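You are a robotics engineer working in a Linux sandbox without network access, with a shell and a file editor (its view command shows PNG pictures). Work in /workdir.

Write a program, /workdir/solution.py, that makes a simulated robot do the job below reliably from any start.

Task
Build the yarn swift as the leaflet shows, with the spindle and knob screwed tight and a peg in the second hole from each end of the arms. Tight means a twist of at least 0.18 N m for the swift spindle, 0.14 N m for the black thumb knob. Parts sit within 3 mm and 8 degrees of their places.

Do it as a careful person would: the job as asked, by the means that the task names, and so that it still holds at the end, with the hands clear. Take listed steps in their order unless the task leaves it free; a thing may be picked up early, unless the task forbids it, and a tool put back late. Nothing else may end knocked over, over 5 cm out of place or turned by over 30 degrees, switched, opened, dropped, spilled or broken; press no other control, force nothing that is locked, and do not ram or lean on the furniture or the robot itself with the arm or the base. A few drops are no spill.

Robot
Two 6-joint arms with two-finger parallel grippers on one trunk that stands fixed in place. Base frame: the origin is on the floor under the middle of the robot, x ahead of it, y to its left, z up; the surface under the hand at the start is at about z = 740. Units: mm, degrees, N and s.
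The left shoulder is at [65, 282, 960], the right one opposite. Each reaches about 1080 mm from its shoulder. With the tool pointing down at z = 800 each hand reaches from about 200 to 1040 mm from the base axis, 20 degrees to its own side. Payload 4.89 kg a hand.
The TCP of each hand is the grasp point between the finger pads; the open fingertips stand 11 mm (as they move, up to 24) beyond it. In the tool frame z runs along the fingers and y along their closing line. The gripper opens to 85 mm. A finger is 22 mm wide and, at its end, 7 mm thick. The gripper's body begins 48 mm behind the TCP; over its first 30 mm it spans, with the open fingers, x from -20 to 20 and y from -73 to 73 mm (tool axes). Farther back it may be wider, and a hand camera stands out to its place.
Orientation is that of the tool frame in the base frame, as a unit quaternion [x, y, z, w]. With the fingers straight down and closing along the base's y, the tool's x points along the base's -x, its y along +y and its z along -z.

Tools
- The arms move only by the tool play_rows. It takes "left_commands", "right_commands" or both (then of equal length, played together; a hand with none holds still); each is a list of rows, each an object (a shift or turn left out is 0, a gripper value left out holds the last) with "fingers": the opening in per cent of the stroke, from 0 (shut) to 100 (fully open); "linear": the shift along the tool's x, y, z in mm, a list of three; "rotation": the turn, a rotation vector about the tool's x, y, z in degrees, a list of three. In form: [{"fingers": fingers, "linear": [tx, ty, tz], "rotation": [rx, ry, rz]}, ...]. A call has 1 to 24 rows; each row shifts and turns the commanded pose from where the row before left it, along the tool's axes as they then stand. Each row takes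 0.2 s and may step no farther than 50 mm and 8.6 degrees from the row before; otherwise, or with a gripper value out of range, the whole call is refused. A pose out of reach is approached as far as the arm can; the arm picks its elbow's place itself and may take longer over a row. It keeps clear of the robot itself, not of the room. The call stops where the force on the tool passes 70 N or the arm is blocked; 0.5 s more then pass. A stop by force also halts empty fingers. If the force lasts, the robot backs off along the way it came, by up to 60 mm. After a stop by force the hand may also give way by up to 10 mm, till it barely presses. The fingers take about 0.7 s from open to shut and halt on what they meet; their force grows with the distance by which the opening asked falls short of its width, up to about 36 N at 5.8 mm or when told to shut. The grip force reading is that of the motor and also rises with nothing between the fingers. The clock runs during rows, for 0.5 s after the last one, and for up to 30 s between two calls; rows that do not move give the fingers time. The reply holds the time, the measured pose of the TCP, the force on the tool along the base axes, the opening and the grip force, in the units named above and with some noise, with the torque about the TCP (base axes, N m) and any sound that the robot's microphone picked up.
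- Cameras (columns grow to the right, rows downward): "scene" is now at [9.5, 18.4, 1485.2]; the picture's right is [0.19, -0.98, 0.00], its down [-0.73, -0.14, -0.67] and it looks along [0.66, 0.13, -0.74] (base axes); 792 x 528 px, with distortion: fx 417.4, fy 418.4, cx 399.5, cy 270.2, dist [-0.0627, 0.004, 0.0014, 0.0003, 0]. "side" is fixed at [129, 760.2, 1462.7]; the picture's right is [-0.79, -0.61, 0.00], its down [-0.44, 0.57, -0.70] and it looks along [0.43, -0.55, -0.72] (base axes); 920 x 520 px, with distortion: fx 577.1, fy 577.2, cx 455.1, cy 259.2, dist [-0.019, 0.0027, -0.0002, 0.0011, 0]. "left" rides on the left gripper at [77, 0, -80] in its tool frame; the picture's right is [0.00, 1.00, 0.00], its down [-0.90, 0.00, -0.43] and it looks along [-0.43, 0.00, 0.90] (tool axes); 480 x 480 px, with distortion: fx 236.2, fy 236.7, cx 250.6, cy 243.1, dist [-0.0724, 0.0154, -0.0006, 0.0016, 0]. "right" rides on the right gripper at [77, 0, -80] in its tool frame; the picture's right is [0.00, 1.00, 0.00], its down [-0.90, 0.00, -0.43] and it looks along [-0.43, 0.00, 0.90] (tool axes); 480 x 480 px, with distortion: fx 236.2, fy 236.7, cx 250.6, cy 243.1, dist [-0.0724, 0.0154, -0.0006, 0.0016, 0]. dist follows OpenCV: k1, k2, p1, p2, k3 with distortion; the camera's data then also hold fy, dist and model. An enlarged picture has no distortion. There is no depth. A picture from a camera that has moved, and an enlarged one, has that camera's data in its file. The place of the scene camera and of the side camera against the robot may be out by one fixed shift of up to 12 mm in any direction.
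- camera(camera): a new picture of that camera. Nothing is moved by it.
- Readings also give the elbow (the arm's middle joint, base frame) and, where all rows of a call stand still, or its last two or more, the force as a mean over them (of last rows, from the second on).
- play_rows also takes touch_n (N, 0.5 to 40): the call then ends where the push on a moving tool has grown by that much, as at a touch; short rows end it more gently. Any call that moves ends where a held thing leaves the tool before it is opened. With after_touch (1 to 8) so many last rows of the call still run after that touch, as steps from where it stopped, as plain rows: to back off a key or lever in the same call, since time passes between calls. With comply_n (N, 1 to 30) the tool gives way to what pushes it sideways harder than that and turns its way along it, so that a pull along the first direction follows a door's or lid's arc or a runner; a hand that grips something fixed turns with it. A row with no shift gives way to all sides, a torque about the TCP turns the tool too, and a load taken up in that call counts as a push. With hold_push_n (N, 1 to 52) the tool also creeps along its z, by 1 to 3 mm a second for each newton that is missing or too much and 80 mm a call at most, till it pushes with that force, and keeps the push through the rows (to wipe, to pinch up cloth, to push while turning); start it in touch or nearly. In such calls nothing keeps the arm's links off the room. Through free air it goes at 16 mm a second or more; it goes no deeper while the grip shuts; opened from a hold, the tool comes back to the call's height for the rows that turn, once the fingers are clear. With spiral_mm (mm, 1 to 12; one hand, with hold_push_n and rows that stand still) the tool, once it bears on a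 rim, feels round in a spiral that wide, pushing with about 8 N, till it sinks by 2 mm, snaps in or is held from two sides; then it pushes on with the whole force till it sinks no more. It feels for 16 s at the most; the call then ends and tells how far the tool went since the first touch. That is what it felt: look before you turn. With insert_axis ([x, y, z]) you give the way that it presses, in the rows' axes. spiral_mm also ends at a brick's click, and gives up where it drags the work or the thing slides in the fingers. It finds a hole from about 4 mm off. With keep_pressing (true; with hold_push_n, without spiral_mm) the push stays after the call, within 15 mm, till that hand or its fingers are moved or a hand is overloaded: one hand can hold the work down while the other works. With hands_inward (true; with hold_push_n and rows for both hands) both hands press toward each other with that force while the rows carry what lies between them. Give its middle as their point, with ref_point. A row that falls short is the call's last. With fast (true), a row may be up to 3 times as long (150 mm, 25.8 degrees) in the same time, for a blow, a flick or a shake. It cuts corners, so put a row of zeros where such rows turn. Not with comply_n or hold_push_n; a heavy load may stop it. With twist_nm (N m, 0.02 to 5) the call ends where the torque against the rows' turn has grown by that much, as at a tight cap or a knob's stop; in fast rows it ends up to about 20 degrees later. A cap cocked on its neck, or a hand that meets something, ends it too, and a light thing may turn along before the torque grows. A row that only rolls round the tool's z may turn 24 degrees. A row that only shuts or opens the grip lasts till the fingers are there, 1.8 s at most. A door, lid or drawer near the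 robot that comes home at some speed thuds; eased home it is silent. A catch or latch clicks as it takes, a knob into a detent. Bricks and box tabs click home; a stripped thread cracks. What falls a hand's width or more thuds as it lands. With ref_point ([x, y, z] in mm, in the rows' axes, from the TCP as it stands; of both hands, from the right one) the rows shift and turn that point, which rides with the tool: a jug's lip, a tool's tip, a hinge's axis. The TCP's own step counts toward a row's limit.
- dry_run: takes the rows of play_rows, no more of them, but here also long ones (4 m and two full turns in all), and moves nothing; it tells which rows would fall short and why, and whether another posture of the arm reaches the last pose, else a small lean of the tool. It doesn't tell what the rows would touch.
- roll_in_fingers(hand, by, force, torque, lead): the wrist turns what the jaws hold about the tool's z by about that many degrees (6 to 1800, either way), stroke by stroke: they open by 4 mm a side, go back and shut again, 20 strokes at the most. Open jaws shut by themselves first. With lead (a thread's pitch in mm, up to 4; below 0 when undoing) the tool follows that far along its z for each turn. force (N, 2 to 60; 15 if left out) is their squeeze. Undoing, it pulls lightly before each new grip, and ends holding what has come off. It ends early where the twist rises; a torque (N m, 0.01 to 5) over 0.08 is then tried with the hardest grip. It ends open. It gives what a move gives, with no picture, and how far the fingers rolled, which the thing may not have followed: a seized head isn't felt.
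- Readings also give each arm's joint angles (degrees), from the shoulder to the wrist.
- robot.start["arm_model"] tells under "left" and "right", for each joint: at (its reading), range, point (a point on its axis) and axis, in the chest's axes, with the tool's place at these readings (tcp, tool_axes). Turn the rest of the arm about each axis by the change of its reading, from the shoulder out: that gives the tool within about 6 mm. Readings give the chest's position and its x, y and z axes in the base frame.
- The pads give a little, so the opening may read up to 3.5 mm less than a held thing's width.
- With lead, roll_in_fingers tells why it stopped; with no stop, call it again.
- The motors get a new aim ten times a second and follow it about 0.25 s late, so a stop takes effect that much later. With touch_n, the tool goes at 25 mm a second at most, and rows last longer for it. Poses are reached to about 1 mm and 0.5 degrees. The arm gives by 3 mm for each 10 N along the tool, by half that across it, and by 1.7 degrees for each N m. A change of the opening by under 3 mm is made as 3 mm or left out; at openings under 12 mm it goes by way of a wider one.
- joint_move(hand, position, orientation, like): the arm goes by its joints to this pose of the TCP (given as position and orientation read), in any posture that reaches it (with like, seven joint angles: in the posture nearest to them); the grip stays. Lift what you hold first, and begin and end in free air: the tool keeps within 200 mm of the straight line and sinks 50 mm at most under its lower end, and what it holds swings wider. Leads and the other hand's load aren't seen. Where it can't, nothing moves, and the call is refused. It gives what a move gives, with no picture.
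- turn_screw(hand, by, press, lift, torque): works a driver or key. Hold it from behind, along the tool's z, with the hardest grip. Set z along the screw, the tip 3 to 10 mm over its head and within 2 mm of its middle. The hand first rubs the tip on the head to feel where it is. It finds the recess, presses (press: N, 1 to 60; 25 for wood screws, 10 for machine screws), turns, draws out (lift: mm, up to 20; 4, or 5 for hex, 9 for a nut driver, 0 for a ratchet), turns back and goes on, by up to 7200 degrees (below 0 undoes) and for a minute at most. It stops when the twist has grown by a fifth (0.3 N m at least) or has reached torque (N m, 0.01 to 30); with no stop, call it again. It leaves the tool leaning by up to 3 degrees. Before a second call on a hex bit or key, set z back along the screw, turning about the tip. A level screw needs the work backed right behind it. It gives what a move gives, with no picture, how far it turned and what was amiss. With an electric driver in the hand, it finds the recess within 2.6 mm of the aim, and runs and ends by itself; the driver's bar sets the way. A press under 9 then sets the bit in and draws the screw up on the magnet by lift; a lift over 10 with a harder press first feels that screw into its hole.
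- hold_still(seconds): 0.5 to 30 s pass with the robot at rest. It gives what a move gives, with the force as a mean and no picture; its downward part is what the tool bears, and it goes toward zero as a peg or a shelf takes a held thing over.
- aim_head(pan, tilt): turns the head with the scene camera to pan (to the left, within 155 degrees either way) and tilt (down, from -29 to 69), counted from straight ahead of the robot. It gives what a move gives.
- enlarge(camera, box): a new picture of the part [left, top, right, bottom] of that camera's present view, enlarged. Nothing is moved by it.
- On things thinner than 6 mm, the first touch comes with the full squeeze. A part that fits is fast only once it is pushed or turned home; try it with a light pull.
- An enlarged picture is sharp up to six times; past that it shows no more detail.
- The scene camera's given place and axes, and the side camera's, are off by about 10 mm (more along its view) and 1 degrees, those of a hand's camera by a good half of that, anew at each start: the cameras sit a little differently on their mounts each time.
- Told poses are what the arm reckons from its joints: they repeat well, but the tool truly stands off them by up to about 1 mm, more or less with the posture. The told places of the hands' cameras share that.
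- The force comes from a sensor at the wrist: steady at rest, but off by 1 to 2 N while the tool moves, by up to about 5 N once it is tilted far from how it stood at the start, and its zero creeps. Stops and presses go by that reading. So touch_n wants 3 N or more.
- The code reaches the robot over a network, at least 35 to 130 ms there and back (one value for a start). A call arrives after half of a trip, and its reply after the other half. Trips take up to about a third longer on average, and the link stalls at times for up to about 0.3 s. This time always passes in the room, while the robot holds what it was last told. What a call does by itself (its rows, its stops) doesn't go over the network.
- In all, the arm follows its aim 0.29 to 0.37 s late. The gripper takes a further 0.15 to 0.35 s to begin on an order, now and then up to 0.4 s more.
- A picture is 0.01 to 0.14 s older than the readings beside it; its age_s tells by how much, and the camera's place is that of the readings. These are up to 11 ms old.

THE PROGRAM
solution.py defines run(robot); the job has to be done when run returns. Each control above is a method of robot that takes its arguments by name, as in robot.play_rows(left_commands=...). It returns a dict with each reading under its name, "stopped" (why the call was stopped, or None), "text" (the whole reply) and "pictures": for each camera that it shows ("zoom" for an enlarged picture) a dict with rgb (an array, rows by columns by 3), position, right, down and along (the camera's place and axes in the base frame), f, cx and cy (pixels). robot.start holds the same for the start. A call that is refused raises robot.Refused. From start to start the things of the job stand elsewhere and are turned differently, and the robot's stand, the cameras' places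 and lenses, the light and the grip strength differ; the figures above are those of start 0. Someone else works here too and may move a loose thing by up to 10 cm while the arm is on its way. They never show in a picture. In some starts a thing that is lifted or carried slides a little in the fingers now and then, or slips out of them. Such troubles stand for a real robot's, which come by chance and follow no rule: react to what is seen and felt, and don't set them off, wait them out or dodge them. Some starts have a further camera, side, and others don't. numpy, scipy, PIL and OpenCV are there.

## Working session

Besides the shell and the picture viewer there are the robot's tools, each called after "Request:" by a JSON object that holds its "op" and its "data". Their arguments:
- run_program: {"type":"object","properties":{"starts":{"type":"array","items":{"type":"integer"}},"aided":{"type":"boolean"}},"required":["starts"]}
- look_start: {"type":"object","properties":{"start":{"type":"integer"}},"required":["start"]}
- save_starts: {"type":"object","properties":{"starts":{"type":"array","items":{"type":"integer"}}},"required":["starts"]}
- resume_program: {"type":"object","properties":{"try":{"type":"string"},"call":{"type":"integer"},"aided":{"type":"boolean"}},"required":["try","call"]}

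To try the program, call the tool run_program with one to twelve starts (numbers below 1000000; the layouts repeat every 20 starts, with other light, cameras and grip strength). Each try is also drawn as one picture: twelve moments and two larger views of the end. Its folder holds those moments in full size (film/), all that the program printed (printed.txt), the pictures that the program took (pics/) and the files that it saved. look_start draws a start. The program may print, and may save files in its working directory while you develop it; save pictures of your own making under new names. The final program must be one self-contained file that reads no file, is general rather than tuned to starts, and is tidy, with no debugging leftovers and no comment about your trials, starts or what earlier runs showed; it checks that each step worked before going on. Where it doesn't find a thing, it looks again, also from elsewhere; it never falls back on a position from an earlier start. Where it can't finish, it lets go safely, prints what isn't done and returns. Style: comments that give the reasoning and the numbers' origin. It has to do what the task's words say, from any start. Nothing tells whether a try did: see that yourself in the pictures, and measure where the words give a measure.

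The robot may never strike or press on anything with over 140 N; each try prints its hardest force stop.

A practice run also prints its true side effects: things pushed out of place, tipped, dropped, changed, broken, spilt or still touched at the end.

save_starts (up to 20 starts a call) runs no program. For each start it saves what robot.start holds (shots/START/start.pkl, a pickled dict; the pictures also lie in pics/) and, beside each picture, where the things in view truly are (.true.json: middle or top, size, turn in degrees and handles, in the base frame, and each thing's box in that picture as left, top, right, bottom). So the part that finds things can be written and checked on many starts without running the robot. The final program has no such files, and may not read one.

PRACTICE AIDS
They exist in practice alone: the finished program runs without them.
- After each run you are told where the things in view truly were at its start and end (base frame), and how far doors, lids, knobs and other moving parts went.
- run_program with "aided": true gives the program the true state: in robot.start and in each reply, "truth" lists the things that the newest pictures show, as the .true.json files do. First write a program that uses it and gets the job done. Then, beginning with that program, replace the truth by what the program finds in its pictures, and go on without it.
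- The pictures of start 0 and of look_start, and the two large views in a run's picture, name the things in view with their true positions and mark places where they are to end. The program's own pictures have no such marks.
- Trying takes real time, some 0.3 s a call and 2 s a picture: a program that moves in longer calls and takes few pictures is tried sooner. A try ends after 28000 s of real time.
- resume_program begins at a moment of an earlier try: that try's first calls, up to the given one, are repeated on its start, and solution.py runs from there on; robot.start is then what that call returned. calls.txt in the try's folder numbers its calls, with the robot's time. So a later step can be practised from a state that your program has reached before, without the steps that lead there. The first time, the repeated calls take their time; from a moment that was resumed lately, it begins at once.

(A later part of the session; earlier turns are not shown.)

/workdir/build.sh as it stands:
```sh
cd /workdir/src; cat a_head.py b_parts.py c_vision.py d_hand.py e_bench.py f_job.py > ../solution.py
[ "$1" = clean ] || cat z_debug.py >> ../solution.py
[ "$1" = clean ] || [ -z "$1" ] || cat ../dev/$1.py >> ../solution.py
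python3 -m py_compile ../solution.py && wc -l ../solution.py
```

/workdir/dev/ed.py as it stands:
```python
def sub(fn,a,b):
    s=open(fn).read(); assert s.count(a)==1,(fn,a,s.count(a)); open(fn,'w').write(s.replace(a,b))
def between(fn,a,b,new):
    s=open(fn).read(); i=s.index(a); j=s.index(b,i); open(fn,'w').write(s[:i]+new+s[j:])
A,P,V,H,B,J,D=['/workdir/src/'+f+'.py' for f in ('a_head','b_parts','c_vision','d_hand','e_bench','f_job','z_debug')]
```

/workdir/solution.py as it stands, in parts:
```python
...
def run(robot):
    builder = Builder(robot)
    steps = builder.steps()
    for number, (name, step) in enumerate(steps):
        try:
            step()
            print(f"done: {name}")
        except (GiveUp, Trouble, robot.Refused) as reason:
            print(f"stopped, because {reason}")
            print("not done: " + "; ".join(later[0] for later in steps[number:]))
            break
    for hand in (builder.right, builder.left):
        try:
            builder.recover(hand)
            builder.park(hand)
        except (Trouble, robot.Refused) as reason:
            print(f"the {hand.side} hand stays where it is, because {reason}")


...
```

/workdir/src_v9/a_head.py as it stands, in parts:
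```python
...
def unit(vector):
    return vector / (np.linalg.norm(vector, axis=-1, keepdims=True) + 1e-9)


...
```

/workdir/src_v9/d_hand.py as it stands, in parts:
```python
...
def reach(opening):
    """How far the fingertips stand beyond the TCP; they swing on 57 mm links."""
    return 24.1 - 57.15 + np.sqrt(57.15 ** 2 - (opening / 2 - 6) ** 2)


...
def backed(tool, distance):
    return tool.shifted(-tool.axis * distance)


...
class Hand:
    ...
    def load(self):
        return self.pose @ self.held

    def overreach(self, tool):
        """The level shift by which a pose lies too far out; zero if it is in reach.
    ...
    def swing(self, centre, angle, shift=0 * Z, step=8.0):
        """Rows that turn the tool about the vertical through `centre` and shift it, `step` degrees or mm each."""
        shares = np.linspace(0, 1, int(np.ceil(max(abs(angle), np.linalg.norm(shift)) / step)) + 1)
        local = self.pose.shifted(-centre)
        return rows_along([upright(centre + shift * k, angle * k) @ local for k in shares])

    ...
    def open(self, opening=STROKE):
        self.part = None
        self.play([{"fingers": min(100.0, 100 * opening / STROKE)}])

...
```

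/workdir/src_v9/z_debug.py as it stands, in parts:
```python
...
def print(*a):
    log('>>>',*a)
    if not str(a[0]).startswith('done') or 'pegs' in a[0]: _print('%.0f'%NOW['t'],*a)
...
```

```bash
cd /workdir && for r in 048_start67 052_start103 052_start114 054_start140; do echo == $r; grep "cannot reach" -B3 runs/$r/log.txt | grep -v "fit#.*measure" | cut -c1-220; done; python3 - <<'EOF'
import pickle,glob
d=pickle.load(open(sorted(glob.glob('/workdir/shots/*/start.pkl'))[0],'rb'))
import json
print(json.dumps(d['arm_model']['right'],indent=None))
EOF
cat src/a_head.py
```

```text
== 048_start67
 724.3 c417   grasp right brass washer [ 428.7 -408.9  742. ] tilt 15.7 yaw -0.2 tool yaw -0 pitch -26 open 40 room 8.0
 728.1 c420   fit#64 pick brass washer q 0.74 [ 429.2 -409.1  742. ] tilt 15.7 yaw -0.2 d [ 0.5 -0.2  0. ] | ERR [ 2.  -0.2 -0.7] tilt 17
 731.4 c423 >>> the right arm cannot reach its pose; starting this step again
== 052_start103
2746.3 c1587   grasp left dark arm [563.4 230.5 811. ] tilt 0.0 yaw 19.7 tool yaw 20 pitch 0 open 46 room 3.0
2746.3 c1587   grasp right dark arm [563.4 230.5 811. ] tilt 0.0 yaw 19.7 tool yaw 20 pitch 0 open 46 room 3.0
2754.7 c1592   fit#849 pick peg q 0.55 [685.6 212.9 746.6] tilt 88.8 yaw 83.5 d [ 0.3 -0.2  0. ] | ERR [ 0.6 -0.5 -1.3] tilt 89
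2757.5 c1595 >>> the right arm cannot reach its pose; starting this step again
== 052_start114
1104.0 c671   survey#165 right [ 542.  -289.4 1069.1]
1104.0 c671   clear place [ 530. -290.  746.]
1110.2 c674   fit#166 pick thumb knob q 0.55 [577.8  41.5 837.4] tilt 0.9 yaw 0.0 d [-0.1 -0.5  0. ] | ERR [-0.2 -0.6 -0.6] tilt 0
1113.2 c677 >>> the right arm cannot reach its pose; starting this step again
--
1137.8 c689   survey#182 right [ 542.1 -289.2 1071.1]
1137.8 c689   clear place [ 530. -290.  746.]
1143.6 c692   fit#183 pick thumb knob q 0.57 [577.6  41.3 837.3] tilt 0.6 yaw 0.1 d [-0.7 -0.7  0. ] | ERR [-0.4 -0.8 -0.7] tilt 0
1146.6 c695 >>> the right arm cannot reach its pose; starting this step again
== 054_start140
    hand.settle(backed(tool, grasp.lift))
    ~~~~~~~~~~~^^^^^^^^^^^^^^^^^^^^^^^^^^
  File "solution.py", line 752, in settle
    raise Trouble(f"the {self.side} arm cannot reach its pose")
<run_path>.Trouble: the right arm cannot reach its pose
{"at": [10.39, 2.98, 0.0, 104.43, 107.5, 90.05, 10.34], "range": [[-170.0, 170.0], [-95.0, 112.0], [0.0, 0.0], [2.0, 164.0], [-66.0, 273.0], [-170.0, 170.0], [-175.0, 175.0]], "point": [[60.0, -420.0, 0.0], [35.1, -284.3, 0.0], [35.1, -284.3, 0.0], [80.4, -409.1, 424.4], [448.4, -341.7, 307.2], [425.4, -216.7, 307.2], [524.0, -198.8, 207.3]], "axis": [[0.0, 0.0, 1.0], [-0.1804, 0.9836, 0.0], [0.0, 0.0, 0.0], [-0.1804, 0.9836, 0.0], [0.1804, -0.9836, 0.0], [-0.9836, -0.1804, -0.0016], [0.0017, -0.0006, -1.0]], "slides": [false, false, false, false, false, false, false], "tcp": [524.2, -198.8, 65.3], "tool_axes": [[-1.0, -0.0009, -0.0017], [-0.0009, 1.0, -0.0006], [0.0017, -0.0006, -1.0]]}
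"""Builds the yarn swift in the leaflet's order.

Units are mm, degrees and newtons, in the robot's base frame.  The left hand
handles the four bars and the right hand the small parts.  Every part is found
by its colour, measured by laying its outline over the edges in pictures of the
hand cameras, measured again in the fingers, set down under a touch guard and
then looked for in its seat.
"""
from collections import namedtuple

import cv2
import numpy as np
from scipy.optimize import least_squares
from scipy.spatial import cKDTree
from scipy.spatial.transform import Rotation

TABLE = 740.0  # height of the table, from the robot's description
X, Y, Z = np.eye(3)
RANDOM = np.random.default_rng(0)


class Trouble(Exception):
    """A step went wrong in a way that a new attempt may put right."""


class Slipped(Trouble):
    """A part has fallen out of the fingers."""


class GiveUp(Exception):
    """The job cannot be finished."""


# ------------------------------------------------------------------ geometry

def turn(vector):
    """Rotation matrix (or a stack of them) for a rotation vector in degrees."""
    return Rotation.from_rotvec(vector, degrees=True).as_matrix()


def turn_of(matrix):
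    return Rotation.from_matrix(matrix).as_rotvec(degrees=True)


def unit(vector):
    return vector / (np.linalg.norm(vector, axis=-1, keepdims=True) + 1e-9)


def heading(vector):
    return float(np.degrees(np.arctan2(vector[1], vector[0])))


def wrap(angle, period=360.0):
    return (angle + period / 2) % period - period / 2


def tilt_of(axis):
    """Angle between an axis and the vertical."""
    return float(np.degrees(np.arccos(np.clip(axis[2], -1, 1))))


def at_height(point, z):
    return np.array([point[0], point[1], z], float)


class Pose(namedtuple("Pose", "p R")):
    """A place and a set of axes; `a @ b` is pose b taken in the frame of a."""

    def __matmul__(self, other):
        return Pose(self.p + self.R @ other.p, self.R @ other.R)

    def inverse(self):
        return Pose(-self.R.T @ self.p, self.R.T)

    def shifted(self, shift):
        return Pose(self.p + shift, self.R)

    def points(self, local):
        return self.p + np.asarray(local, float) @ self.R.T

    def moved(self, local):
        """The same axes at a point that is given in them."""
        return Pose(self.points(local), self.R)

    @property
    def axis(self):
        return self.R[:, 2]

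    @property
    def tilt(self):
        return tilt_of(self.axis)

    @property
    def yaw(self):
        return heading(self.R[:, 0])

    @property
    def roll(self):
        """The turn about its own x, to the nearest quarter."""
        return 90 * round(heading(self.R[2, :0:-1]) / 90)


def upright(point, yaw=0.0):
    return Pose(np.array(point, float), turn(Z * yaw))


def downward(yaw=0.0, pitch=0.0):
    """Tool axes, fingers down.  At yaw 0 the camera is on the robot's side.

    A positive pitch raises the camera and points the fingers toward its side.
    """
    return turn(Z * yaw) @ np.diag([-1.0, 1.0, -1.0]) @ turn(Y * pitch)
```

```bash
cd /workdir && grep -n "cross foot stopped" -B9 runs/058_start186/log.txt | cut -c1-220; grep -n "done: fit the cross" -B9 runs/058_start186/log.txt | cut -c1-220; echo; grep -n "spindle stopped" -B11 -A0 runs/058_start195/log.txt | cut -c1-220;  grep -n "spindle stopped" -A12 runs/058_start195/log.txt | tail -12 | cut -c1-220; echo; grep -n "ring stopped" -B7 -A8 runs/058_start193/log.txt | cut -c1-220; cd dev; python3 bias.py 058 057 | head -60
```

```text
49- 169.2 c108   fit#14 pick cross foot q 0.79 [547.  297.6 746. ] tilt 0.0 yaw -16.2 d [0.1 0.4 0. ] | ERR [ 0.  -0.4  0. ] tilt 0 dyaw -0.2
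50- 169.2 c108   fit#15 pick cross foot q 0.79 [547.  297.6 746. ] tilt 0.0 yaw -16.2 d [ 0. -0.  0.] | ERR [ 0.  -0.4  0. ] tilt 0 dyaw -0.2
51- 176.3 c112   shut w 40.0 [581.  287.7 771.8]
52- 180.9 c115   fit#16 measure_grip cross foot q 0.68 [515.4  99.2 789.4] tilt 0.3 yaw 45.5 d [-0.3 -0.1  0.6] | ERR [0.5 0.3 0.4] tilt 0 dyaw 0.5
53- 180.9 c115   held [35.7  0.1 25.2] axis [-0.  0.]
54- 180.9 c116   fit#17 check notched foot q 0.63 [554.7  61.6 740. ] tilt 0.0 yaw -44.5 d [0.3 0.2 0. ] | ERR [ 0.7 -0.4  0. ] tilt 0 dyaw 0.5
55- 185.8 c119        land off [-0.17 -0.09 -0.43] calls 2
56- 190.2 c120        l {'touch_n': 5} STOP p [579.9  86.9 776.3] yaw 45.3 F [ 0.1 -0.2 -1.2] Tz 0.01 w 40.0
57- 190.2 c120        lower 748.0 off [0.  0.1 3. ] STOP [ 0.1 -0.2 -1.2]
58: 190.2 c120 >>> the cross foot stopped 11 mm short; trying again
59- 193.3 c121        lower 778.0 off [0.  0.2 0.6]  [-0.1 -0.5 -1.4]
60- 195.0 c123   fit#18 measure_grip cross foot q 0.67 [515.1  99.5 788.7] tilt 0.2 yaw 45.5 d [ 0.1 -0.3 -0. ] | ERR [ 0.1 -0.5  0.7] tilt 0 dyaw 0.5
61- 195.0 c123   held [35.8 -0.2 25.3] axis [0. 0.]
62- 195.0 c124   fit#19 check notched foot q 0.62 [555.   61.6 740. ] tilt 0.0 yaw -44.4 d [0.3 0.  0. ] | ERR [ 1.  -0.4  0. ] tilt 0 dyaw 0.6
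63- 206.0 c131        land off [-0.25  0.1  -0.26] calls 6
64- 210.5 c132        l {'touch_n': 5} STOP p [579.7  87.6 775.5] yaw 45.8 F [-0.1  0.1 -1.5] Tz -0.01 w 40.0
65- 210.5 c132        lower 748.0 off [-0.5 -0.4  2.4] STOP [-0.1  0.1 -1.5]
66: 210.5 c132 >>> the cross foot stopped 10 mm short; trying again
67- 213.6 c133        lower 778.0 off [ 0.4 -0.3  0.4]  [-0.3  0.  -1.6]
68- 215.1 c135   fit#20 measure_grip cross foot q 0.67 [515.8 100.  789.4] tilt 0.3 yaw 45.4 d [-0.  -0.5  0.1] | ERR [ 0.8 -1.   0.4] tilt 0 dyaw 0.4
69- 215.1 c135   held [36.1 -0.5 25.1] axis [-0. -0.]
70- 215.1 c136   fit#21 check notched foot q 0.64 [556.   61.9 740. ] tilt 0.0 yaw -44.1 d [1.  0.4 0. ] | ERR [ 1.  -1.1  0. ] tilt 0 dyaw -0.1
71- 220.1 c139        land off [-0.11 -0.1  -0.02] calls 2
72- 224.6 c140        lower 748.0 off [ 0.2 -0.1 -0.6]  [-0.3  0.1 -1.4]
73- 226.1 c141        lower 744.0 off [ 0.1  0.1 -1. ]  [-0.2  0.1 -1.5]
74- 227.6 c142        lower 740.0 off [0.1 0.  0.4]  [-0.6  0.7  3. ]
75- 234.2 c148   fit#22 is_seated cross foot q 0.73 [555.9  61.5 741. ] tilt 0.7 yaw 45.4 d [-0.1 -0.5 -2. ] | ERR [ 1.  -1.6  1. ] tilt 0 dyaw 0.4
76: 234.2 c148 >>> done: fit the cross foot

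76- 240.2 c150   fit#26 <genexpr> spindle q 0.27 [605.9 101.8 819. ] tilt 0.1 yaw 0.0 d [-0.1  0.  19.4] | ERR [  1.    0.7 -16. ] tilt 0
77- 242.2 c152   fit#27 aim foot's hole q 0.71 [606.1 101.8 764. ] tilt 0.0 yaw 0.0 d [-0.3  0.2  0. ] | ERR [1.1 0.8]
78- 242.2 c153   fit#28 watch foot's hole q 0.72 [606.9 102.5 761.8] tilt 0.0 yaw 0.0 d [ 0.8  0.7 -2.2] | ERR [1.9 1.5]
79- 242.2 c153   fit#29 watch spindle q 0.55 [605.6 101.6 790. ] tilt 0.7 yaw 0.0 d [-0.8  0.   1.1] | ERR [0.2 0.6 1. ] tilt 0
80- 242.2 c153   fit#30 watch spindle q 0.55 [605.5 101.8 790. ] tilt 0.7 yaw 0.0 d [-0.1  0.2 -0. ] | ERR [0.1 0.8 1. ] tilt 0
81- 242.2 c153   fit#31 watch spindle q 0.55 [605.6 101.8 790.1] tilt 0.7 yaw 0.0 d [0.1 0.  0.1] | ERR [0.3 0.8 1.1] tilt 0
82- 242.2 c153   fit#32 watch spindle q 0.54 [605.4 101.8 790.1] tilt 0.7 yaw 0.0 d [-0.2  0.  -0. ] | ERR [0.  0.8 1.1] tilt 0
83- 242.2 c153   held [ 1.9  0.2 72.9] axis [-1. -0.]
84- 247.1 c156        land off [0.03 0.21 0.18] calls 2
85- 249.5 c157        r {'touch_n': 4} STOP p [607.  101.4 835.7] yaw -0.0 F [ 0.6 -0.7 -0.9] Tz 0.01 w 8.1
86- 249.5 c157        lower 756.0 off [0.4 0.1 6.8] STOP [ 0.6 -0.7 -0.9]
87: 249.5 c157 >>> the spindle stopped 16 mm short; trying again
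88- 251.8 c158        lower 778.0 off [0.3 0.1 0.2]  [ 0.2 -0.6 -0.7]
89- 253.1 c160   fit#33 aim foot's hole q 0.73 [606.1 101.9 764. ] tilt 0.0 yaw 0.0 d [-0.2  0.3  0. ] | ERR [1.1 0.9]
90- 253.1 c161   fit#34 watch foot's hole q 0.72 [606.9 102.6 761.9] tilt 0.0 yaw 0.0 d [ 0.8  0.7 -2.1] | ERR [1.9 1.6]
91- 253.1 c161   fit#35 watch spindle q 0.53 [606.5 101.7 788.4] tilt 0.4 yaw 0.0 d [ 0.   0.  -0.1] | ERR [0.8 0.5 0.4] tilt 1
92- 253.1 c161   fit#36 watch spindle q 0.60 [606.4 101.7 788.4] tilt 0.4 yaw 0.0 d [-0.1  0.  -0. ] | ERR [0.8 0.5 0.4] tilt 1
93- 253.1 c161   fit#37 watch spindle q 0.53 [606.5 101.7 788.4] tilt 0.4 yaw 0.0 d [ 0.1 -0.   0. ] | ERR [0.8 0.5 0.4] tilt 1
94- 253.1 c161   fit#38 watch spindle q 0.60 [606.4 101.7 788.4] tilt 0.4 yaw 0.0 d [-0.1 -0.  -0. ] | ERR [0.7 0.5 0.4] tilt 1
95- 253.1 c161   held [ 1.9  0.2 73. ] axis [-1.5 -0. ]
96- 258.3 c164        land off [0.04 0.07 0.43] calls 2
97- 260.8 c165        r {'touch_n': 4} STOP p [606.8 102.3 835.9] yaw 0.0 F [ 0.4 -0.3 -1.1] Tz 0.01 w 8.1
98- 260.8 c165        lower 756.0 off [-0.3  0.4  6.8] STOP [ 0.4 -0.3 -1.1]
99: 260.8 c165 >>> the spindle stopped 16 mm short; trying again
100- 263.1 c166        lower 778.0 off [ 0.1  0.1 -0.5]  [ 0.5 -0.8 -0.8]
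101- 264.4 c168   fit#39 aim foot's hole q 0.72 [606.4 101.6 764. ] tilt 0.0 yaw 0.0 d [0. 0. 0.] | ERR [0.4 0.6]
102- 264.4 c169   fit#40 watch foot's hole q 0.71 [607.1 102.4 761.7] tilt 0.0 yaw 0.0 d [ 0.7  0.8 -2.3] | ERR [1.1 1.4]
103- 264.4 c169   fit#41 watch spindle q 0.55 [607.  101.  789.6] tilt 0.2 yaw -0.0 d [0.4 0.  0. ] | ERR [1.  0.3 1.6] tilt 1
104- 264.4 c169   fit#42 watch spindle q 0.59 [606.9 100.8 789.6] tilt 0.2 yaw -0.0 d [-0.1 -0.2 -0. ] | ERR [0.9 0.  1.6] tilt 1
105- 264.4 c169   fit#43 watch spindle q 0.55 [607.  100.8 789.4] tilt 0.2 yaw -0.0 d [ 0.1 -0.  -0.1] | ERR [1.  0.  1.4] tilt 1
106- 264.4 c169   fit#44 watch spindle q 0.58 [606.9 100.8 789.4] tilt 0.2 yaw -0.0 d [-0.1 -0.  -0. ] | ERR [0.9 0.  1.4] tilt 1
107- 264.4 c169   held [ 1.6  0.  73.2] axis [-1.2 -0. ]
108- 276.9 c177        land off [ 0.12 -0.18 -0.37] calls 7
109- 280.0 c178        lower 756.0 off [0.4 0.  0. ]  [ 0.4 -0.7 -0.5]
110- 281.1 c179        lower 751.0 off [ 0.4  0.1 -0.6]  [ 0.1 -0.6  0. ]
111- 282.8 c180        r {'touch_n': 4} STOP p [606.  101.5 822. ] yaw -0.0 F [ 0.5 -0.1  1. ] Tz 0.03 w 8.1

143- 538.1 c305   fit#51 measure_grip nylon ring q 0.48 [649.3 -38.  877.9] tilt 2.5 yaw -0.1 d [ 2.4 -0.3  2.2] | ERR [-1.5 -0.   1.4] tilt 1
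144- 538.1 c305   held [-2.6 -0.  22.6] axis [7.2 0.1]
145- 538.1 c306   fit#52 check spacer q 0.56 [602.1 -37.6 780. ] tilt 0.0 yaw 0.0 d [-0.  0.  0.] | ERR [0.1 0.4 0. ] tilt 0
146- 538.1 c307   fit#53 aim rod's tip q 0.49 [602.5 -38.  850. ] tilt 0.0 yaw 0.0 d [ 0.4 -0.4  0. ] | ERR [0.5 0. ]
147- 546.7 c312        land off [ 0.06 -0.12  0.18] calls 4
148- 549.1 c313        r {'touch_n': 5} STOP p [602.2 -38.2 873.6] yaw -0.1 F [-0.3  0.2 -0.3] Tz -0.01 w 41.6
149- 549.1 c313        lower 841.0 off [-0.6 -0.2  9.9] STOP [-0.3  0.2 -0.3]
150: 549.1 c313 >>> the nylon ring stopped 49 mm short; trying again
151- 551.2 c314        lower 864.0 off [-0.3 -0.1 -0. ]  [-0.4  0.2 -0.6]
152- 554.1 c317   fit#54 measure_grip nylon ring q 0.57 [648.2 -37.7 872.8] tilt 1.9 yaw -0.1 d [ 1.3 -0.1 -2.1] | ERR [0.1 0.3 0.3] tilt 2
153- 554.1 c317   held [-4.2 -0.1 24.5] axis [8.9 0.1]
154- 554.1 c318   fit#55 check spacer q 0.61 [602.  -37.6 780. ] tilt 0.0 yaw 0.0 d [-0.1 -0.1  0. ] | ERR [-0.   0.4  0. ] tilt 0
155- 554.1 c319   fit#56 aim rod's tip q 0.46 [602.4 -38.  850. ] tilt 0.0 yaw 0.0 d [ 0.4 -0.4  0. ] | ERR [-0.6 -0. ]
156- 561.1 c323        land off [-0.04  0.02  0.34] calls 3
157- 564.5 c324        lower 841.0 off [0.7 0.  0.5]  [-0.4  0.1 -0.2]
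158- 565.8 c325        r {'touch_n': 5} STOP p [603.6 -37.8 863.3] yaw -0.1 F [-0.5  0.7 -0.1] Tz 0.01 w 41.6
  brass washer 24 [ 0.46  0.02 -0.57] [0.49 0.37 0.62] drift [-0.02  0.  ] [0.25 0.2 ]
    cross foot 24 [-0.35  0.13 -0.15] [0.53 0.41 0.53] drift [0.2  0.02] [0.37 0.25]
      dark arm 24 [-0.36 -0.09  0.02] [0.51 0.4  0.63] drift [0.09 0.01] [0.27 0.23]
    nylon ring 24 [ 0.28 -0.18 -0.04] [0.67 0.46 0.56] drift [-0.05  0.09] [0.25 0.23]
      pale arm 24 [-0.24 -0.21 -0.07] [0.49 0.53 0.75] drift [ 0.24 -0.03] [0.32 0.29]
           peg 101 [-0.13  0.04 -0.03] [0.61 0.6  0.32] drift [-0.02  0.  ] [0.2  0.19]
        spacer 24 [ 0.2  -0.02  0.36] [0.55 0.44 0.66] drift [-0.07  0.07] [0.28 0.21]
       spindle 24 [0.35 0.04 0.8 ] [0.48 0.49 0.36] drift [0.25 0.13] [0.21 0.19]
    thumb knob 24 [ 0.28 -0.18 -0.6 ] [0.63 0.38 0.71] drift [0.01 0.05] [0.2  0.22]
```

```bash
cd /workdir/dev && python3 bias.py 058; grep -n "overreach" ../src/*.py; python3 - <<'EOF'
from ed import *
between(H, "    def overreach(self, tool):", "    def swing(", '''    def overreach(self, tool):
        """The level shift by which a pose lies too far out, or too close in; zero if it is in reach.

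        From the arm's model: two links that span 118 to 817 mm, one of 100 that
        stands 133 to the side, and the wrist 242 behind the TCP.  Over 20 mm are
        kept in hand, so that the arm is never quite folded or stretched.
        """
        way = backed(tool, 242).p - self.base
        least, most = (np.hypot(np.sqrt(max(span ** 2 - way[2] ** 2, 0)) + last, 133)
                       for span, last in ((140, 100), (805, 85)))
        way[2] = 0
        return way - unit(way) * np.clip(np.linalg.norm(way), least, most)

''')
EOF
cd /workdir; sh build.sh
```

```text
  brass washer 12 [ 0.22  0.17 -0.29] [0.4  0.29 0.42] drift [-0.    0.04] [0.27 0.17]
    cross foot 12 [-0.31  0.2  -0.03] [0.55 0.37 0.56] drift [0.26 0.06] [0.24 0.26]
      dark arm 12 [-0.36  0.08  0.16] [0.49 0.4  0.7 ] drift [0.04 0.01] [0.22 0.22]
    nylon ring 12 [0.16 0.12 0.14] [0.82 0.38 0.55] drift [-0.09  0.07] [0.25 0.27]
      pale arm 12 [-0.26 -0.25 -0.32] [0.61 0.41 0.77] drift [ 0.15 -0.03] [0.37 0.28]
           peg 48 [-0.22  0.01 -0.14] [0.63 0.61 0.32] drift [-0.05 -0.02] [0.18 0.19]
        spacer 12 [0.21 0.09 0.28] [0.56 0.51 0.64] drift [-0.03  0.03] [0.27 0.19]
       spindle 12 [ 0.28 -0.05  0.77] [0.49 0.52 0.31] drift [0.26 0.16] [0.25 0.18]
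    thumb knob 12 [ 0.17 -0.32 -0.34] [0.72 0.35 0.64] drift [0.02 0.04] [0.23 0.22]
../src/d_hand.py:150:    def overreach(self, tool):
../src/e_bench.py:114:        target = target.shifted(-hand.overreach(target))
../src/e_bench.py:424:            excess = max(np.linalg.norm(hand.overreach(backed(tool, back))) for back in (0, lift))
../src/f_job.py:575:        excess = np.linalg.norm(hand.overreach(tool))
2309 ../solution.py
```

```bash
cd /workdir/dev && python3 - <<'EOF'
from ed import *
sub(J, """        except (GiveUp, Trouble, robot.Refused) as reason:
            print(f"stopped, because {reason}")""", """        except Exception as reason:  # whatever ends the job, the hands still have to let go
            print(f"stopped, because {reason}")""")
EOF
cd /workdir; sh build.sh clean; awk 'length>120' solution.py | wc -l; rm -rf src_v10; cp -r src src_v10; cat src/b_parts.py; sed -n 1,120p src/c_vision.py
```

```text
2215 ../solution.py
0

# --------------------------------------------------------------------- parts
# A part's origin is the middle of its underside; z is up and a bar lies along
# x.  Sizes were measured on the kit's parts.  An outline is a list of points
# with their tangents, one row of six numbers each.

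def arc(centre, radius, count, span=360.0, u=X, v=Y):
    angle = np.radians(((np.arange(count) + 0.5) / count - 0.5) * span)[:, None]
    return np.hstack([centre + radius * (np.cos(angle) * u + np.sin(angle) * v),
                      np.cos(angle) * v - np.sin(angle) * u])


def line(start, end, count):
    start, end = np.array(start, float), np.array(end, float)
    share = ((np.arange(count) + 0.5) / count)[:, None]
    return np.hstack([start + share * (end - start), np.tile(unit(end - start), (count, 1))])


class Bar:
    """A foot or an arm, with a half-lap notch in its top or its underside."""
    round = tall = False

    def __init__(self, name, colour, length, width, height, holes, notch_up):
        self.name, self.colour, self.holes, self.notch_up = name, colour, holes, notch_up
        self.length, self.width, self.height, self.bare = length, width, height, self

    def outline(self, eye):
        end, side, top = self.length / 2, self.width / 2, self.height
        notch = side + 0.5
        edges = []
        for s in (1, -1):
            # The edges have a 1.5 mm chamfer; a side that faces the camera
            # shows its lower edge as well.
            levels = [(side, top - 1.4)] + [(side, 1.0)] * int(s * eye[1] > side + 20)
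            for y, z in levels:
                edges += [line([k * (notch + 2), s * y, z], [k * (end - 8), s * y, z], 16) for k in (1, -1)]
            edges.append(line([s * end, 8 - side, top - 1], [s * end, side - 8, top - 1], 6))
            if self.notch_up:
                edges += [line([s * notch, 3 - side, top], [s * notch, side - 3, top], 6),
                          line([3 - notch, s * side, top / 2], [notch - 3, s * side, top / 2], 4)]
        for x, radius in self.holes:
            z = (top / 2 if self.notch_up and x == 0 else top) - (1.0 if radius > 3.55 else 0.0)
            edges.append(arc([x, 0, z], radius, 24 if x == 0 else 12))
        return np.vstack(edges)

    def rolled(self, roll):
        """An upright bar that looks like this one rolled by quarter turns, and its pose in this one's frame."""
        flat = roll % 180 == 0
        width, height = (self.width, self.height) if flat else (self.height, self.width)
        double = Bar(self.name, self.colour, self.length, width, height,
                     self.holes if flat else [], flat and self.notch_up == (roll == 0))
        return double, Pose(Z * self.height / 2, turn(-X * roll)).moved(-Z * height / 2)

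    def contains(self, points):
        """A bar's outline leaves out by itself what the bar hides."""
        return np.zeros(points.shape[:-1], bool)

    def patches(self, lying=False):
        """Points that show the part's colour, and points that must not."""
        end, top = self.length / 2, self.height
        along = np.linspace(10 - end, end - 10, 14)
        inside = [[x, s * (self.width / 2 - 6), top] for x in along for s in (1, -1)]
        outside = [[s * (end + gap), y, top] for s in (1, -1) for gap in (8, 16) for y in (-6, 6)]
        outside += [[x, s * (self.width / 2 + 8), top] for x in along[1::4] for s in (1, -1)]
        return np.array(inside), np.array(outside)

    def body(self):
        """Points over the part's surface, for clearance checks."""
        return np.array([[x, y, z] for x in np.linspace(-0.5, 0.5, 61) * self.length
                         for y in np.linspace(-0.5, 0.5, 5) * self.width for z in (0, self.height)])


class Round:
    """A turned part.  Its outline is drawn with x pointing toward the camera.

    circles are its sharp edges (radius, z), walls its solid stretches (radius,
    z, radius, z), ball is (radius, z), and face is the (radius, z) of the
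    coloured top that the search looks for.  stem holds the circles and walls
    that do not show while it stands in its place; `bare` is the part with them.
    """
    round = True

    def __init__(self, name, colour, width, height, circles, walls=(), ball=None, face=None, stem=None):
        self.name, self.colour, self.width, self.height = name, colour, width, height
        self.circles, self.walls, self.ball = circles, walls, ball
        self.face = face or (width / 2, height)
        self.length, self.tall = max(width, height), height > 2 * width
        self.bare = self if stem is None else Round(name, colour, width, height, circles + stem[0],
                                                    walls + stem[1], ball, face)

    def lower_end(self, top):
        """The bare part up to that height."""
        return Round(self.name, None, self.width, top, [c for c in self.bare.circles if c[1] <= top],
                     [w for w in self.bare.walls if w[3] <= top])

    def outline(self, eye):
        edges = [arc(Z * z, r, int(12 + 2 * r)) for r, z in self.circles]
        for r0, z0, r1, z1 in self.walls:
            edges += [line([0, s * r0, z0], [0, s * r1, z1], int(2 + (z1 - z0) / 3)) for s in (1, -1)]
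        if self.ball:
            r, z = self.ball
            edges.append(arc(Z * z, r, 36, span=260, u=np.cross(unit(eye - Z * z), Y)))
        return np.vstack(edges)

    def contains(self, points):
        """Which points lie more than 0.5 mm deep in the part."""
        radius, height = np.hypot(points[..., 0], points[..., 1]) + 0.5, points[..., 2]
        inside = [(z0 < height) & (height < z1) & (radius < r0 + (r1 - r0) * (height - z0) / (z1 - z0))
                  for r0, z0, r1, z1 in self.walls]
        if self.ball:
            inside.append(np.hypot(radius, height - self.ball[1]) < self.ball[0])
        return np.any(inside + [height < -1e3], axis=0)

    def patches(self, lying=False):
        if self.ball or lying:
            flanks = [(r0, z) for r0, z0, _, z1 in self.walls for z in np.arange(z0 + 2, z1 - 1, 5.0)]
            # The spindle's thin rod mirrors the board, so only its collar counts.
            inside = [[0, s * 0.4 * r, z] for r, z in flanks for s in (1, -1) if r > 5]
            outside = [[0, s * (r + 6), z] for r, z in flanks for s in (1, -1)]
            return np.array(inside), np.array(outside + [[0, s, self.height + 6] for s in (-4, 4)])
        r, z = self.face
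        return arc(Z * z, max(r - 4, 8.5), 12)[:, :3], arc(Z * z, r + 5, 12, span=240, u=-X)[:, :3]

    def body(self):
        return np.vstack([arc(Z * z, r0, 12)[:, :3] for r0, z0, _, z1 in self.bare.walls
                          for z in np.linspace(z0, z1, int(2 + (z1 - z0) / 10))]
                         + [arc(Z * self.height, 5, 6)[:, :3]])


class Countersunk(Round):
    """A hole with a 45 degree chamfer, whose near rim hides its bore from a low camera."""

    def __init__(self, name, bore, chamfer):
        super().__init__(name, None, bore, 0, [(bore / 2, -chamfer), (bore / 2 + chamfer, 0)])
        self.rim = bore / 2 + chamfer

    def contains(self, points):
        depth = -points[..., 2]
        return (depth > 0) & (np.hypot(points[..., 0], points[..., 1]) > self.rim - depth + 0.1)


ARM_HOLES = [(s * x, 5.0) for x in (95, 128, 161) for s in (1, -1)]
SECOND_HOLE = 128.0  # from the middle of an arm: the second hole from its end

NOTCHED_FOOT = Bar("notched foot", "pale", 280, 40, 24, [(0, 3.55)], notch_up=True)
CROSS_FOOT = Bar("cross foot", "dark", 280, 40, 24, [(0, 3.6)], notch_up=False)
PALE_ARM = Bar("pale arm", "pale", 360, 34, 18, [(0, 4.4)] + ARM_HOLES, notch_up=True)
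DARK_ARM = Bar("dark arm", "dark", 360, 34, 18, [(0, 4.4)] + ARM_HOLES, notch_up=False)
SPACER = Round("spacer", "pale", 34, 22, [(17, 20.8), (4.4, 20.8), (17, 0.6), (4.4, 1.2)], [(17, 1.5, 17, 20.5)],
               stem=([(15.8, 0), (15.8, 22)], []))
RING = Round("nylon ring", "white", 42, 9, [(20.9, 7.8), (4.4, 7.8), (20.9, 0.3)], [(21, 0.8, 21, 7.4)])
WASHER = Round("brass washer", "brass", 24, 9, [(11.9, 8.1), (11.1, 9), (4.4, 8.1), (5.3, 9), (11.9, 0.9)],
               [(12, 0.8, 12, 7.7)])
KNOB = Round("thumb knob", "black", 30, 20, [(13.9, 19.4), (14.7, 14), (14.8, 0.9), (4.3, 0.4)], [(15, 1, 15, 17)])
SPINDLE = Round("spindle", "steel", 26, 108, [(12.4, 37.8), (2.85, 108.3), (12.6, 22.1)],
                [(3.9, 39, 3.9, 106), (13, 22.6, 13, 37.4)], face=(13, 38), stem=([(2.2, 0.5)], [(3, 1.5, 3, 21)]))
PEG = Round("peg", "pale", 18, 106, [], [(8, 17, 8, 42), (8, 42, 6.6, 86)], ball=(9.2, 97),
            stem=([(8, 16.1), (3.9, 0.3)], [(4.55, 1.5, 4.55, 15)]))
SOCKET = Round("socket", "black", 18, 16, [], [(9, 0, 9, 16)])

# Single features to aim at, each with its origin in the plane of its mouth.
FOOT_HOLE = Round("foot's hole", None, 7, 0, [(3.55, 0)])
PEG_HOLE = Countersunk("peg hole", 10, 1.2)
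ROD_TIP = Round("rod's tip", None, 8, 0, [(2.85, 0.3)], [(3.9, -12, 3.9, -2)])


def middle(part, pose):
    return pose.moved(Z * part.height / 2)


def on_side(part, centre, direction):
    """The pose of a round part that lies with its top toward `direction`."""
    return Pose(centre, turn(Z * direction) @ turn(Y * 90)).moved(-Z * part.height / 2)


def about_middle(part, pose, rotation):
    """The part's pose after a turn about its middle, given in its own axes."""
    return (middle(part, pose) @ Pose(np.zeros(3), turn(rotation))).moved(-Z * part.height / 2)

# -------------------------------------------------------------------- vision

# Ranges of log brightness, log red/blue and log green excess, each counted
# from the green table in the same picture, which cancels exposure and cast.
COLOURS = {
    "table": ((-1.0, -0.16, -0.045), (0.5, 0.16, 0.06)),
    "board": ((-0.75, -0.12, -0.17), (-0.15, 0.12, -0.06)),
    "pale": ((-0.6, 0.26, -0.10), (0.6, 0.80, 0.02)),
    "dark": ((-1.4, 0.14, -0.22), (-0.1, 0.85, -0.11)),
    "white": ((0.02, -0.12, -0.16), (0.9, 0.16, -0.06)),
    "steel": ((-0.19, -0.12, -0.16), (0.9, 0.20, -0.06)),
    "brass": ((-1.0, 0.55, 0.02), (0.7, 2.00, 0.60)),
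    "black": ((-1.7, -0.12, -0.17), (-0.55, 0.12, -0.06)),
}
FINGER_ROW = 290  # below this row of a whole picture the hand's own fingers show


class View:
    """A picture, with its camera's place corrected for the mounting error."""

    def __init__(self, picture, mount):
        self.rgb = np.asarray(picture["rgb"], np.float32)
        self.told = Pose(np.array(picture["position"], float),
                         np.column_stack([picture[k] for k in ("right", "down", "along")]))
        self.focal = np.array([picture["f"], picture.get("fy", picture["f"])], np.float32)
        self.centre = np.array([picture["cx"], picture["cy"]], np.float32)
        self.dist = [float(k) for k in picture.get("dist", [0.0] * 5)]
        self.fields, self.masks = {}, {}
        self.correct(mount)

    def correct(self, mount):
        self.camera = self.told @ Pose(mount[:3], turn(mount[3:]))

    def pixels(self, q):
        """Pixels of points given in the camera's own axes (OpenCV lens model)."""
        k1, k2, p1, p2 = self.dist[:4]
        depth = np.maximum(q[..., 2], 1.0)
        a, b = q[..., 0] / depth, q[..., 1] / depth
        r = np.minimum(a * a + b * b, 4.0)
        k = 1 + r * (k1 + k2 * r)
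        return (self.centre[0] + self.focal[0] * (a * k + 2 * p1 * a * b + p2 * (r + 2 * a * a)),
                self.centre[1] + self.focal[1] * (b * k + 2 * p2 * a * b + p1 * (r + 2 * b * b)))

    def project(self, points):
        return self.pixels((points - self.camera.p) @ self.camera.R)

    def shows(self, points):
        """Whether all those points lie in the free part of a whole picture."""
        u, v = self.project(points)
        return bool(np.all((0 < u) & (u < self.rgb.shape[1]) & (0 < v) & (v < FINGER_ROW)))

    def place(self, local, places, axes):
        """Pixels of a part's points for a whole stack of trial poses."""
        axes = (self.camera.R.T @ axes).astype(np.float32)
        places = ((places - self.camera.p) @ self.camera.R).astype(np.float32)
        return self.pixels(places[:, None] + local.astype(np.float32) @ axes.transpose(0, 2, 1))

    def edges(self, blur):
        """Edge direction as (cos, sin) of twice the gradient's angle.

        Dividing by the strongest gradient nearby makes faint and bold edges
        count alike and peak on the edge itself; the floor, a multiple of the
        median, keeps the grain of the picture from counting as an edge.
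        """
        blur = max(0.7, round(blur * 4) / 4)
        if blur not in self.fields:
            image = cv2.GaussianBlur(np.sqrt(self.rgb), (0, 0), blur)
            # Dark wood differs from the grey board in hue more than in brightness.
            image -= 0.75 * image.mean(2, keepdims=True)
            gx, gy = (cv2.Sobel(image, cv2.CV_32F, *order) for order in ((1, 0), (0, 1)))
            xx, xy, yy = ((a * b).sum(2) for a, b in ((gx, gx), (gx, gy), (gy, gy)))
            reach = 2 * int(1.5 * blur + 0.5) + 1
            scale = cv2.dilate(xx + yy, np.ones((reach, reach))) + 4 * np.median(xx + yy) + 1e-3
            self.fields[blur] = np.dstack([xx - yy, 2 * xy]) / scale[..., None]
        return self.fields[blur]

    def mask(self, colour):
        """1 where a whole picture shows that colour within the table's outline."""
        if not self.masks:
            red, green, blue = cv2.split(np.log(cv2.GaussianBlur(self.rgb, (0, 0), 0.9) + 8))
            tone = np.dstack([green, red - blue, green - (red + blue) / 2])
            greenish = (tone[..., 2] > 0.07) & (red < green + 0.03) & (green > 4.2)
            if greenish.any():
                tone -= np.median(tone[greenish], axis=0)
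            found = {name: cv2.inRange(tone, *limits) // 255 for name, limits in COLOURS.items()}
            table = cv2.morphologyEx(found["table"], cv2.MORPH_OPEN, np.ones((9, 9)))
            within = np.zeros_like(table)
            if table.any():
                cv2.fillConvexPoly(within, cv2.convexHull(cv2.findNonZero(table)), 1)
            within[FINGER_ROW:] = 0
            self.masks = {name: (m * within).astype(np.float32) for name, m in found.items()}
            self.masks["unseen"] = 1 - within.astype(np.float32)
        return self.masks[colour]

    def blank(self, part, pose):
        """Takes a thing that is accounted for out of the mask of its colour."""
        points = pose.points(part.body())
        if ((points - self.camera.p) @ self.camera.axis).min() > 10:
            hull = cv2.convexHull(np.column_stack(self.project(points)).round().astype(np.int32))
            for colour in ("white", "steel") if part is RING else (part.colour,):  # those two ranges overlap
                cv2.fillConvexPoly(self.mask(colour), hull, 0)


def look_up(image, pixels):
    """Bilinear values of an image at 2-D arrays of pixels; 0 outside it."""
    u, v = (np.asarray(c, np.float32) for c in pixels)
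    step = 30000  # remap takes no more rows than 32767
    return np.concatenate([cv2.remap(image, u[i:i + step], v[i:i + step], cv2.INTER_LINEAR)
                           for i in range(0, len(u), step)])


def facing(view, places, axes):
    """The same poses, each spun about its z so that x points at the camera."""
    up = axes[:, :, 2]
    side = unit(np.cross(up, view.camera.p - places + 1e-3 * X))
    return np.stack([np.cross(side, up), side, up], axis=2)


def visible_outline(part, view, pose):
```

```bash
cd /workdir; sed -n 120,296p src/c_vision.py; sed -n 300,340p src/f_job.py; python3 -m pyflakes solution.py 2>&1 | head; grep -n -i "open(\"\|pickle\|truth\|start [0-9]\|trial" solution.py
```

```text
def visible_outline(part, view, pose):
    """The part's outline, less what the part itself hides."""
    if part.round:
        pose = Pose(pose.p, facing(view, pose.p[None], pose.R[None])[0])
    elif pose.roll:
        double, frame = part.rolled(pose.roll)
        outline = visible_outline(double, view, pose @ frame)
        return np.hstack([frame.points(outline[:, :3]), outline[:, 3:] @ frame.R.T])
    eye = pose.inverse().points(view.camera.p)
    outline = part.outline(eye)
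    sights = outline[:, None, :3] + unit(eye - outline[:, None, :3]) * np.arange(1, 70, 1.0)[:, None]
    hidden = part.contains(sights).any(1)
    return outline if hidden.all() else outline[~hidden]


def edge_match(part, outline, view, places, axes, blurs):
    """For each trial pose and outline point, how well a picture edge runs there.

    blurs are in mm on the part.  Also tells which points lie in the picture.
    """
    if part.round:
        axes = facing(view, places, axes)
    u, v = view.place(outline[:, :3], places, axes)
    du, dv = view.place(outline[:, :3] + outline[:, 3:], places, axes)
    du, dv = du - u, dv - v
    per_mm = view.focal[0] / np.linalg.norm((places + axes @ Z * part.height / 2).mean(0) - view.camera.p)
    field = sum(look_up(view.edges(b * per_mm), (u, v)) for b in blurs) / len(blurs)
    match = (field[..., 0] * (dv * dv - du * du) - field[..., 1] * 2 * du * dv) / (du * du + dv * dv + 1e-6)
    rows, columns = view.rgb.shape[:2]
    return np.maximum(match, 0), (u > 0) & (u < columns - 1) & (v > 0) & (v < rows - 1)


def quality_of(part, view, pose):
    """The mean match of the outline in one picture, from 0 to 1."""
    match, seen = edge_match(part, visible_outline(part, view, pose), view, pose.p[None], pose.R[None], (0.6,))
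    return float(match[seen].sum() / max(seen.sum(), 0.4 * seen.size))


def colour_match(part, view, places, axes):
    """Share of the part that has its colour, less that of its surroundings."""
    lying = tilt_of(axes[0, :, 2]) > 45
    if part.round:
        axes = facing(view, places, axes)
    own, around = (view.place(local, places, axes) for local in part.patches(lying))
    inside, outside = (look_up(view.mask(part.colour), pixels).mean(1) for pixels in (own, around))
    if part.colour == "black":  # it shines in places, and its shadow is black too
        return 0.5 + 0.5 * inside - 0.15 * outside
    if lying:  # a strip of the leaflet, cut off by the mask's rim, is no part
        outside += look_up(view.mask("unseen"), around).mean(1)
    return inside - (1.2 if lying and part is SPINDLE else 0.7) * outside


def evolve(score, trials, keep, rounds):
    """Differential evolution from the best of many trials; best first."""
    values = score(trials)
    order = np.argsort(-values)[:keep]
    trials, values = trials[order], values[order]
    for _ in range(rounds):
        leaders = trials[RANDOM.integers(keep // 6, size=keep)]
        a, b = trials[RANDOM.integers(keep, size=(2, keep))]
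        bred = trials + 0.6 * (leaders - trials) + RANDOM.uniform(0.3, 0.9, (keep, 1)) * (a - b)
        new = score(bred)
        trials, values = np.where((new > values)[:, None], bred, trials), np.maximum(new, values)
        order = np.argsort(-values)
        trials, values = trials[order], values[order]
    return trials


def fit(part, views, guess, spread, frame=None, effort=2500):
    """The pose near `guess` whose outline best lies on the pictures' edges.

    spread gives the range of three shifts and three turns along the axes of
    `frame` (the top of the part, if left out); zero holds one fixed.  Returns
    the pose and its quality: the mean match, from 0 to 1, in the worst view.
    """
    frame = frame or guess.moved(Z * part.height)
    spread, body = np.array(spread, float), part.body().astype(np.float32)

    def poses(trials):
        moves = trials * spread
        turns = turn(moves[:, 3:] @ frame.R.T)
        return frame.p + moves[:, :3] @ frame.R.T + turns @ (guess.p - frame.p), turns @ guess.R

    def best(trials):
        return Pose(*(stack[0] for stack in poses(trials[:1])))

    def scorer(near, blurs):
        outlines = [visible_outline(part, view, near) for view in views]

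        def score(trials):
            places, axes = poses(trials)
            match = sum(edge_match(part, outline, view, places, axes, blurs)[0].mean(1)
                        for outline, view in zip(outlines, views))
            # A weak pull toward the guess settles what the views leave open.
            beyond = np.maximum(np.abs(trials) - 1, 0).sum(1)
            # Only a shadow, which has much the same outline, lies in the table.
            sunk = np.maximum(TABLE - 2 - places[:, 2] - (axes[:, 2].astype(np.float32) @ body.T).min(1), 0)
            return match / len(views) - 0.02 * (trials ** 2).sum(1) - beyond - 0.05 * sunk
        return score

    free = spread > 0
    # Wide edges first, to find the right basin; then sharp ones, for precision.
    trials = evolve(scorer(guess, (1.5, 0.6)), RANDOM.uniform(-1, 1, (effort, 6)) * free, 96, 20)
    sharp = scorer(best(trials), (0.6, 0.3))
    pose = best(evolve(sharp, trials[:30].repeat(10, 0) + RANDOM.normal(0, 0.05, (300, 6)) * free, 60, 25))
    return pose, min(quality_of(part, view, pose) for view in views)


def candidates(part, view, level, lying, count):
    """Likely poses of a part with its middle at height `level`, from a grid search."""
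    step = 4.0 if not part.round else 3.0 if lying and part.tall else 2.0
    x, y = np.meshgrid(np.arange(-480, 480, step), np.arange(-480, 480, step))
    # The grid is that of the coloured stretch's middle; only places with the colour close by are worth a test.
    anchor = part.patches(lying)[0][:, 2].mean()
    grid = np.column_stack([x.ravel(), y.ravel(), np.zeros(x.size)])
    grid += at_height(view.camera.p, level if lying else level + anchor - part.height / 2)
    near = cv2.dilate(view.mask(part.colour), np.ones((7, 7)))
    grid = grid[look_up(near, view.project(grid[:, None]))[:, 0] > 0.5]
    if not len(grid):
        return []
    if lying:
        turns = [turn(Z * yaw) @ turn(Y * 90) for yaw in (range(0, 360, 4) if part.tall else range(0, 180, 20))]
    else:
        turns = [turn(Z * yaw) for yaw in ([0] if part.round else range(-90, 90, 3))]
    outline = visible_outline(part, view, Pose(at_height(view.camera.p, level) + X * 100 * (not lying), turns[0]))

    def score(R):
        places, axes = grid - R[:, 2] * anchor, np.tile(R, (len(grid), 1, 1))
        match = colour_match(part, view, places, axes)
        if part.round and (part is SPINDLE or not lying):  # shadows blur a small part's colour, but not its rim
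            match *= 2 * edge_match(part, outline, view, places, axes, (1.5,))[0].mean(1)
        return match

    scores = np.array([score(R) for R in turns])
    best, axes = scores.max(0), np.array(turns)[scores.argmax(0)]
    places = grid - axes[:, :, 2] * anchor
    found = []
    while len(found) < count and best.max() > 0.2:
        k = best.argmax()
        found.append(Pose(places[k], axes[k]))
        best[np.linalg.norm(places - places[k], axis=1) < 30] = 0
    return found


def spot(part, view, level, spread, lying=False, count=4):
    """Sightings of a part in one whole picture as (merit, pose), best first."""
    found = []
    for guess in candidates(part, view, level, lying, count):
        if lying:
            pose, quality = fit(part.bare, [view], guess, spread, middle(part, guess), effort=1200)
        else:
            pose, quality = fit(part, [view], guess, spread, effort=600)
        found.append((quality * float(colour_match(part, view, pose.p[None], pose.R[None])[0]), pose))
    return sorted(found, key=lambda pair: -pair[0])


def best_of(fits):
    return max(fits, key=lambda pair: pair[1])


# Each of the next three gives the pose and quality of a loose part.  One that
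# has fallen may lie in any way; otherwise it at most leans over a board's edge.

def measure_bar(part, views, guess, fallen):
    level = upright(middle(part, guess).p - Z * part.height / 2, guess.yaw)
    fits = [fit(part, views, level, (10, 10, 9, 15, 5, 4), effort=5000)]
    if not fallen:
        return fits[0]
    fits += [fit(part, views, about_middle(part, guess, X * roll), (14, 16, 23, 20, 10, 4), middle(part, guess), 15000)
             for roll in (0, 25, -25, 180, 90, 65, 115)]
    pose, quality = best_of(fits)
    # Its notch and the depth of its middle hole tell which face is up.
    return max((pose, about_middle(part, pose, X * 180)),
               key=lambda way: sum(quality_of(part, view, way) for view in views)), quality


def measure_tall(part, views, guess, fallen):
        raise GiveUp(f"the {part.name} could not be fitted")

    def recover(self, hand):
        """Puts back what the hand still holds, and raises the hand."""
        part = hand.part
        try:
            if part:
                hand.go(hand.pose.shifted(Z * 15), 5.0)
                self.set_down(hand, *hand.origin)
                self.note_loose(part, hand.origin[0])
        except Trouble as trouble:
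            print(trouble)
        hand.open(hand.width + 14)
        hand.go(Pose(at_height(hand.pose.p, max(hand.pose.p[2], TABLE + 230)), hand.pose.R), 20.0)

    def retry(self, action):
        for _ in range(4):
            try:
                return action()
            except Trouble as trouble:
                print(f"{trouble}; trying again")
                last = trouble
        raise GiveUp(str(last))

    # ---- screwing

    def run_down(self, part, turns):
        """Spins a screw down in strokes of the wrist until it seats, in about that many turns.

        The twist stop of 0.07 N m lies under the 0.1 at which the thin rod slips
        in the fingers.
        """
        hand, pitch, (width, (level,)) = self.right, THREADS[part].pitch, GRIPS[part]

        def grip(turned):
            z = SEATS[part] + pitch * max(turns - turned, 0) + level + reach(width)
            return Pose(at_height(self.built[part].p, z), downward(yaw_of(hand.pose)))

        hand.open(width + 20)
        self.travel(hand, Pose(at_height(self.built[part].p, ROD_TOP + 60), downward()))
        if hand.go(grip(0), 4.0, touch_n=6):
python3.13: No module named pyflakes
345:        """Pixels of a part's points for a whole stack of trial poses."""
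427:    """For each trial pose and outline point, how well a picture edge runs there.
463:def evolve(score, trials, keep, rounds):
464:    """Differential evolution from the best of many trials; best first."""
465:    values = score(trials)
467:    trials, values = trials[order], values[order]
469:        leaders = trials[RANDOM.integers(keep // 6, size=keep)]
470:        a, b = trials[RANDOM.integers(keep, size=(2, keep))]
471:        bred = trials + 0.6 * (leaders - trials) + RANDOM.uniform(0.3, 0.9, (keep, 1)) * (a - b)
473:        trials, values = np.where((new > values)[:, None], bred, trials), np.maximum(new, values)
475:        trials, values = trials[order], values[order]
476:    return trials
489:    def poses(trials):
490:        moves = trials * spread
494:    def best(trials):
495:        return Pose(*(stack[0] for stack in poses(trials[:1])))
500:        def score(trials):
501:            places, axes = poses(trials)
505:            beyond = np.maximum(np.abs(trials) - 1, 0).sum(1)
508:            return match / len(views) - 0.02 * (trials ** 2).sum(1) - beyond - 0.05 * sunk
513:    trials = evolve(scorer(guess, (1.5, 0.6)), RANDOM.uniform(-1, 1, (effort, 6)) * free, 96, 20)
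514:    sharp = scorer(best(trials), (0.6, 0.3))
515:    pose = best(evolve(sharp, trials[:30].repeat(10, 0) + RANDOM.normal(0, 0.05, (300, 6)) * free, 60, 25))
```

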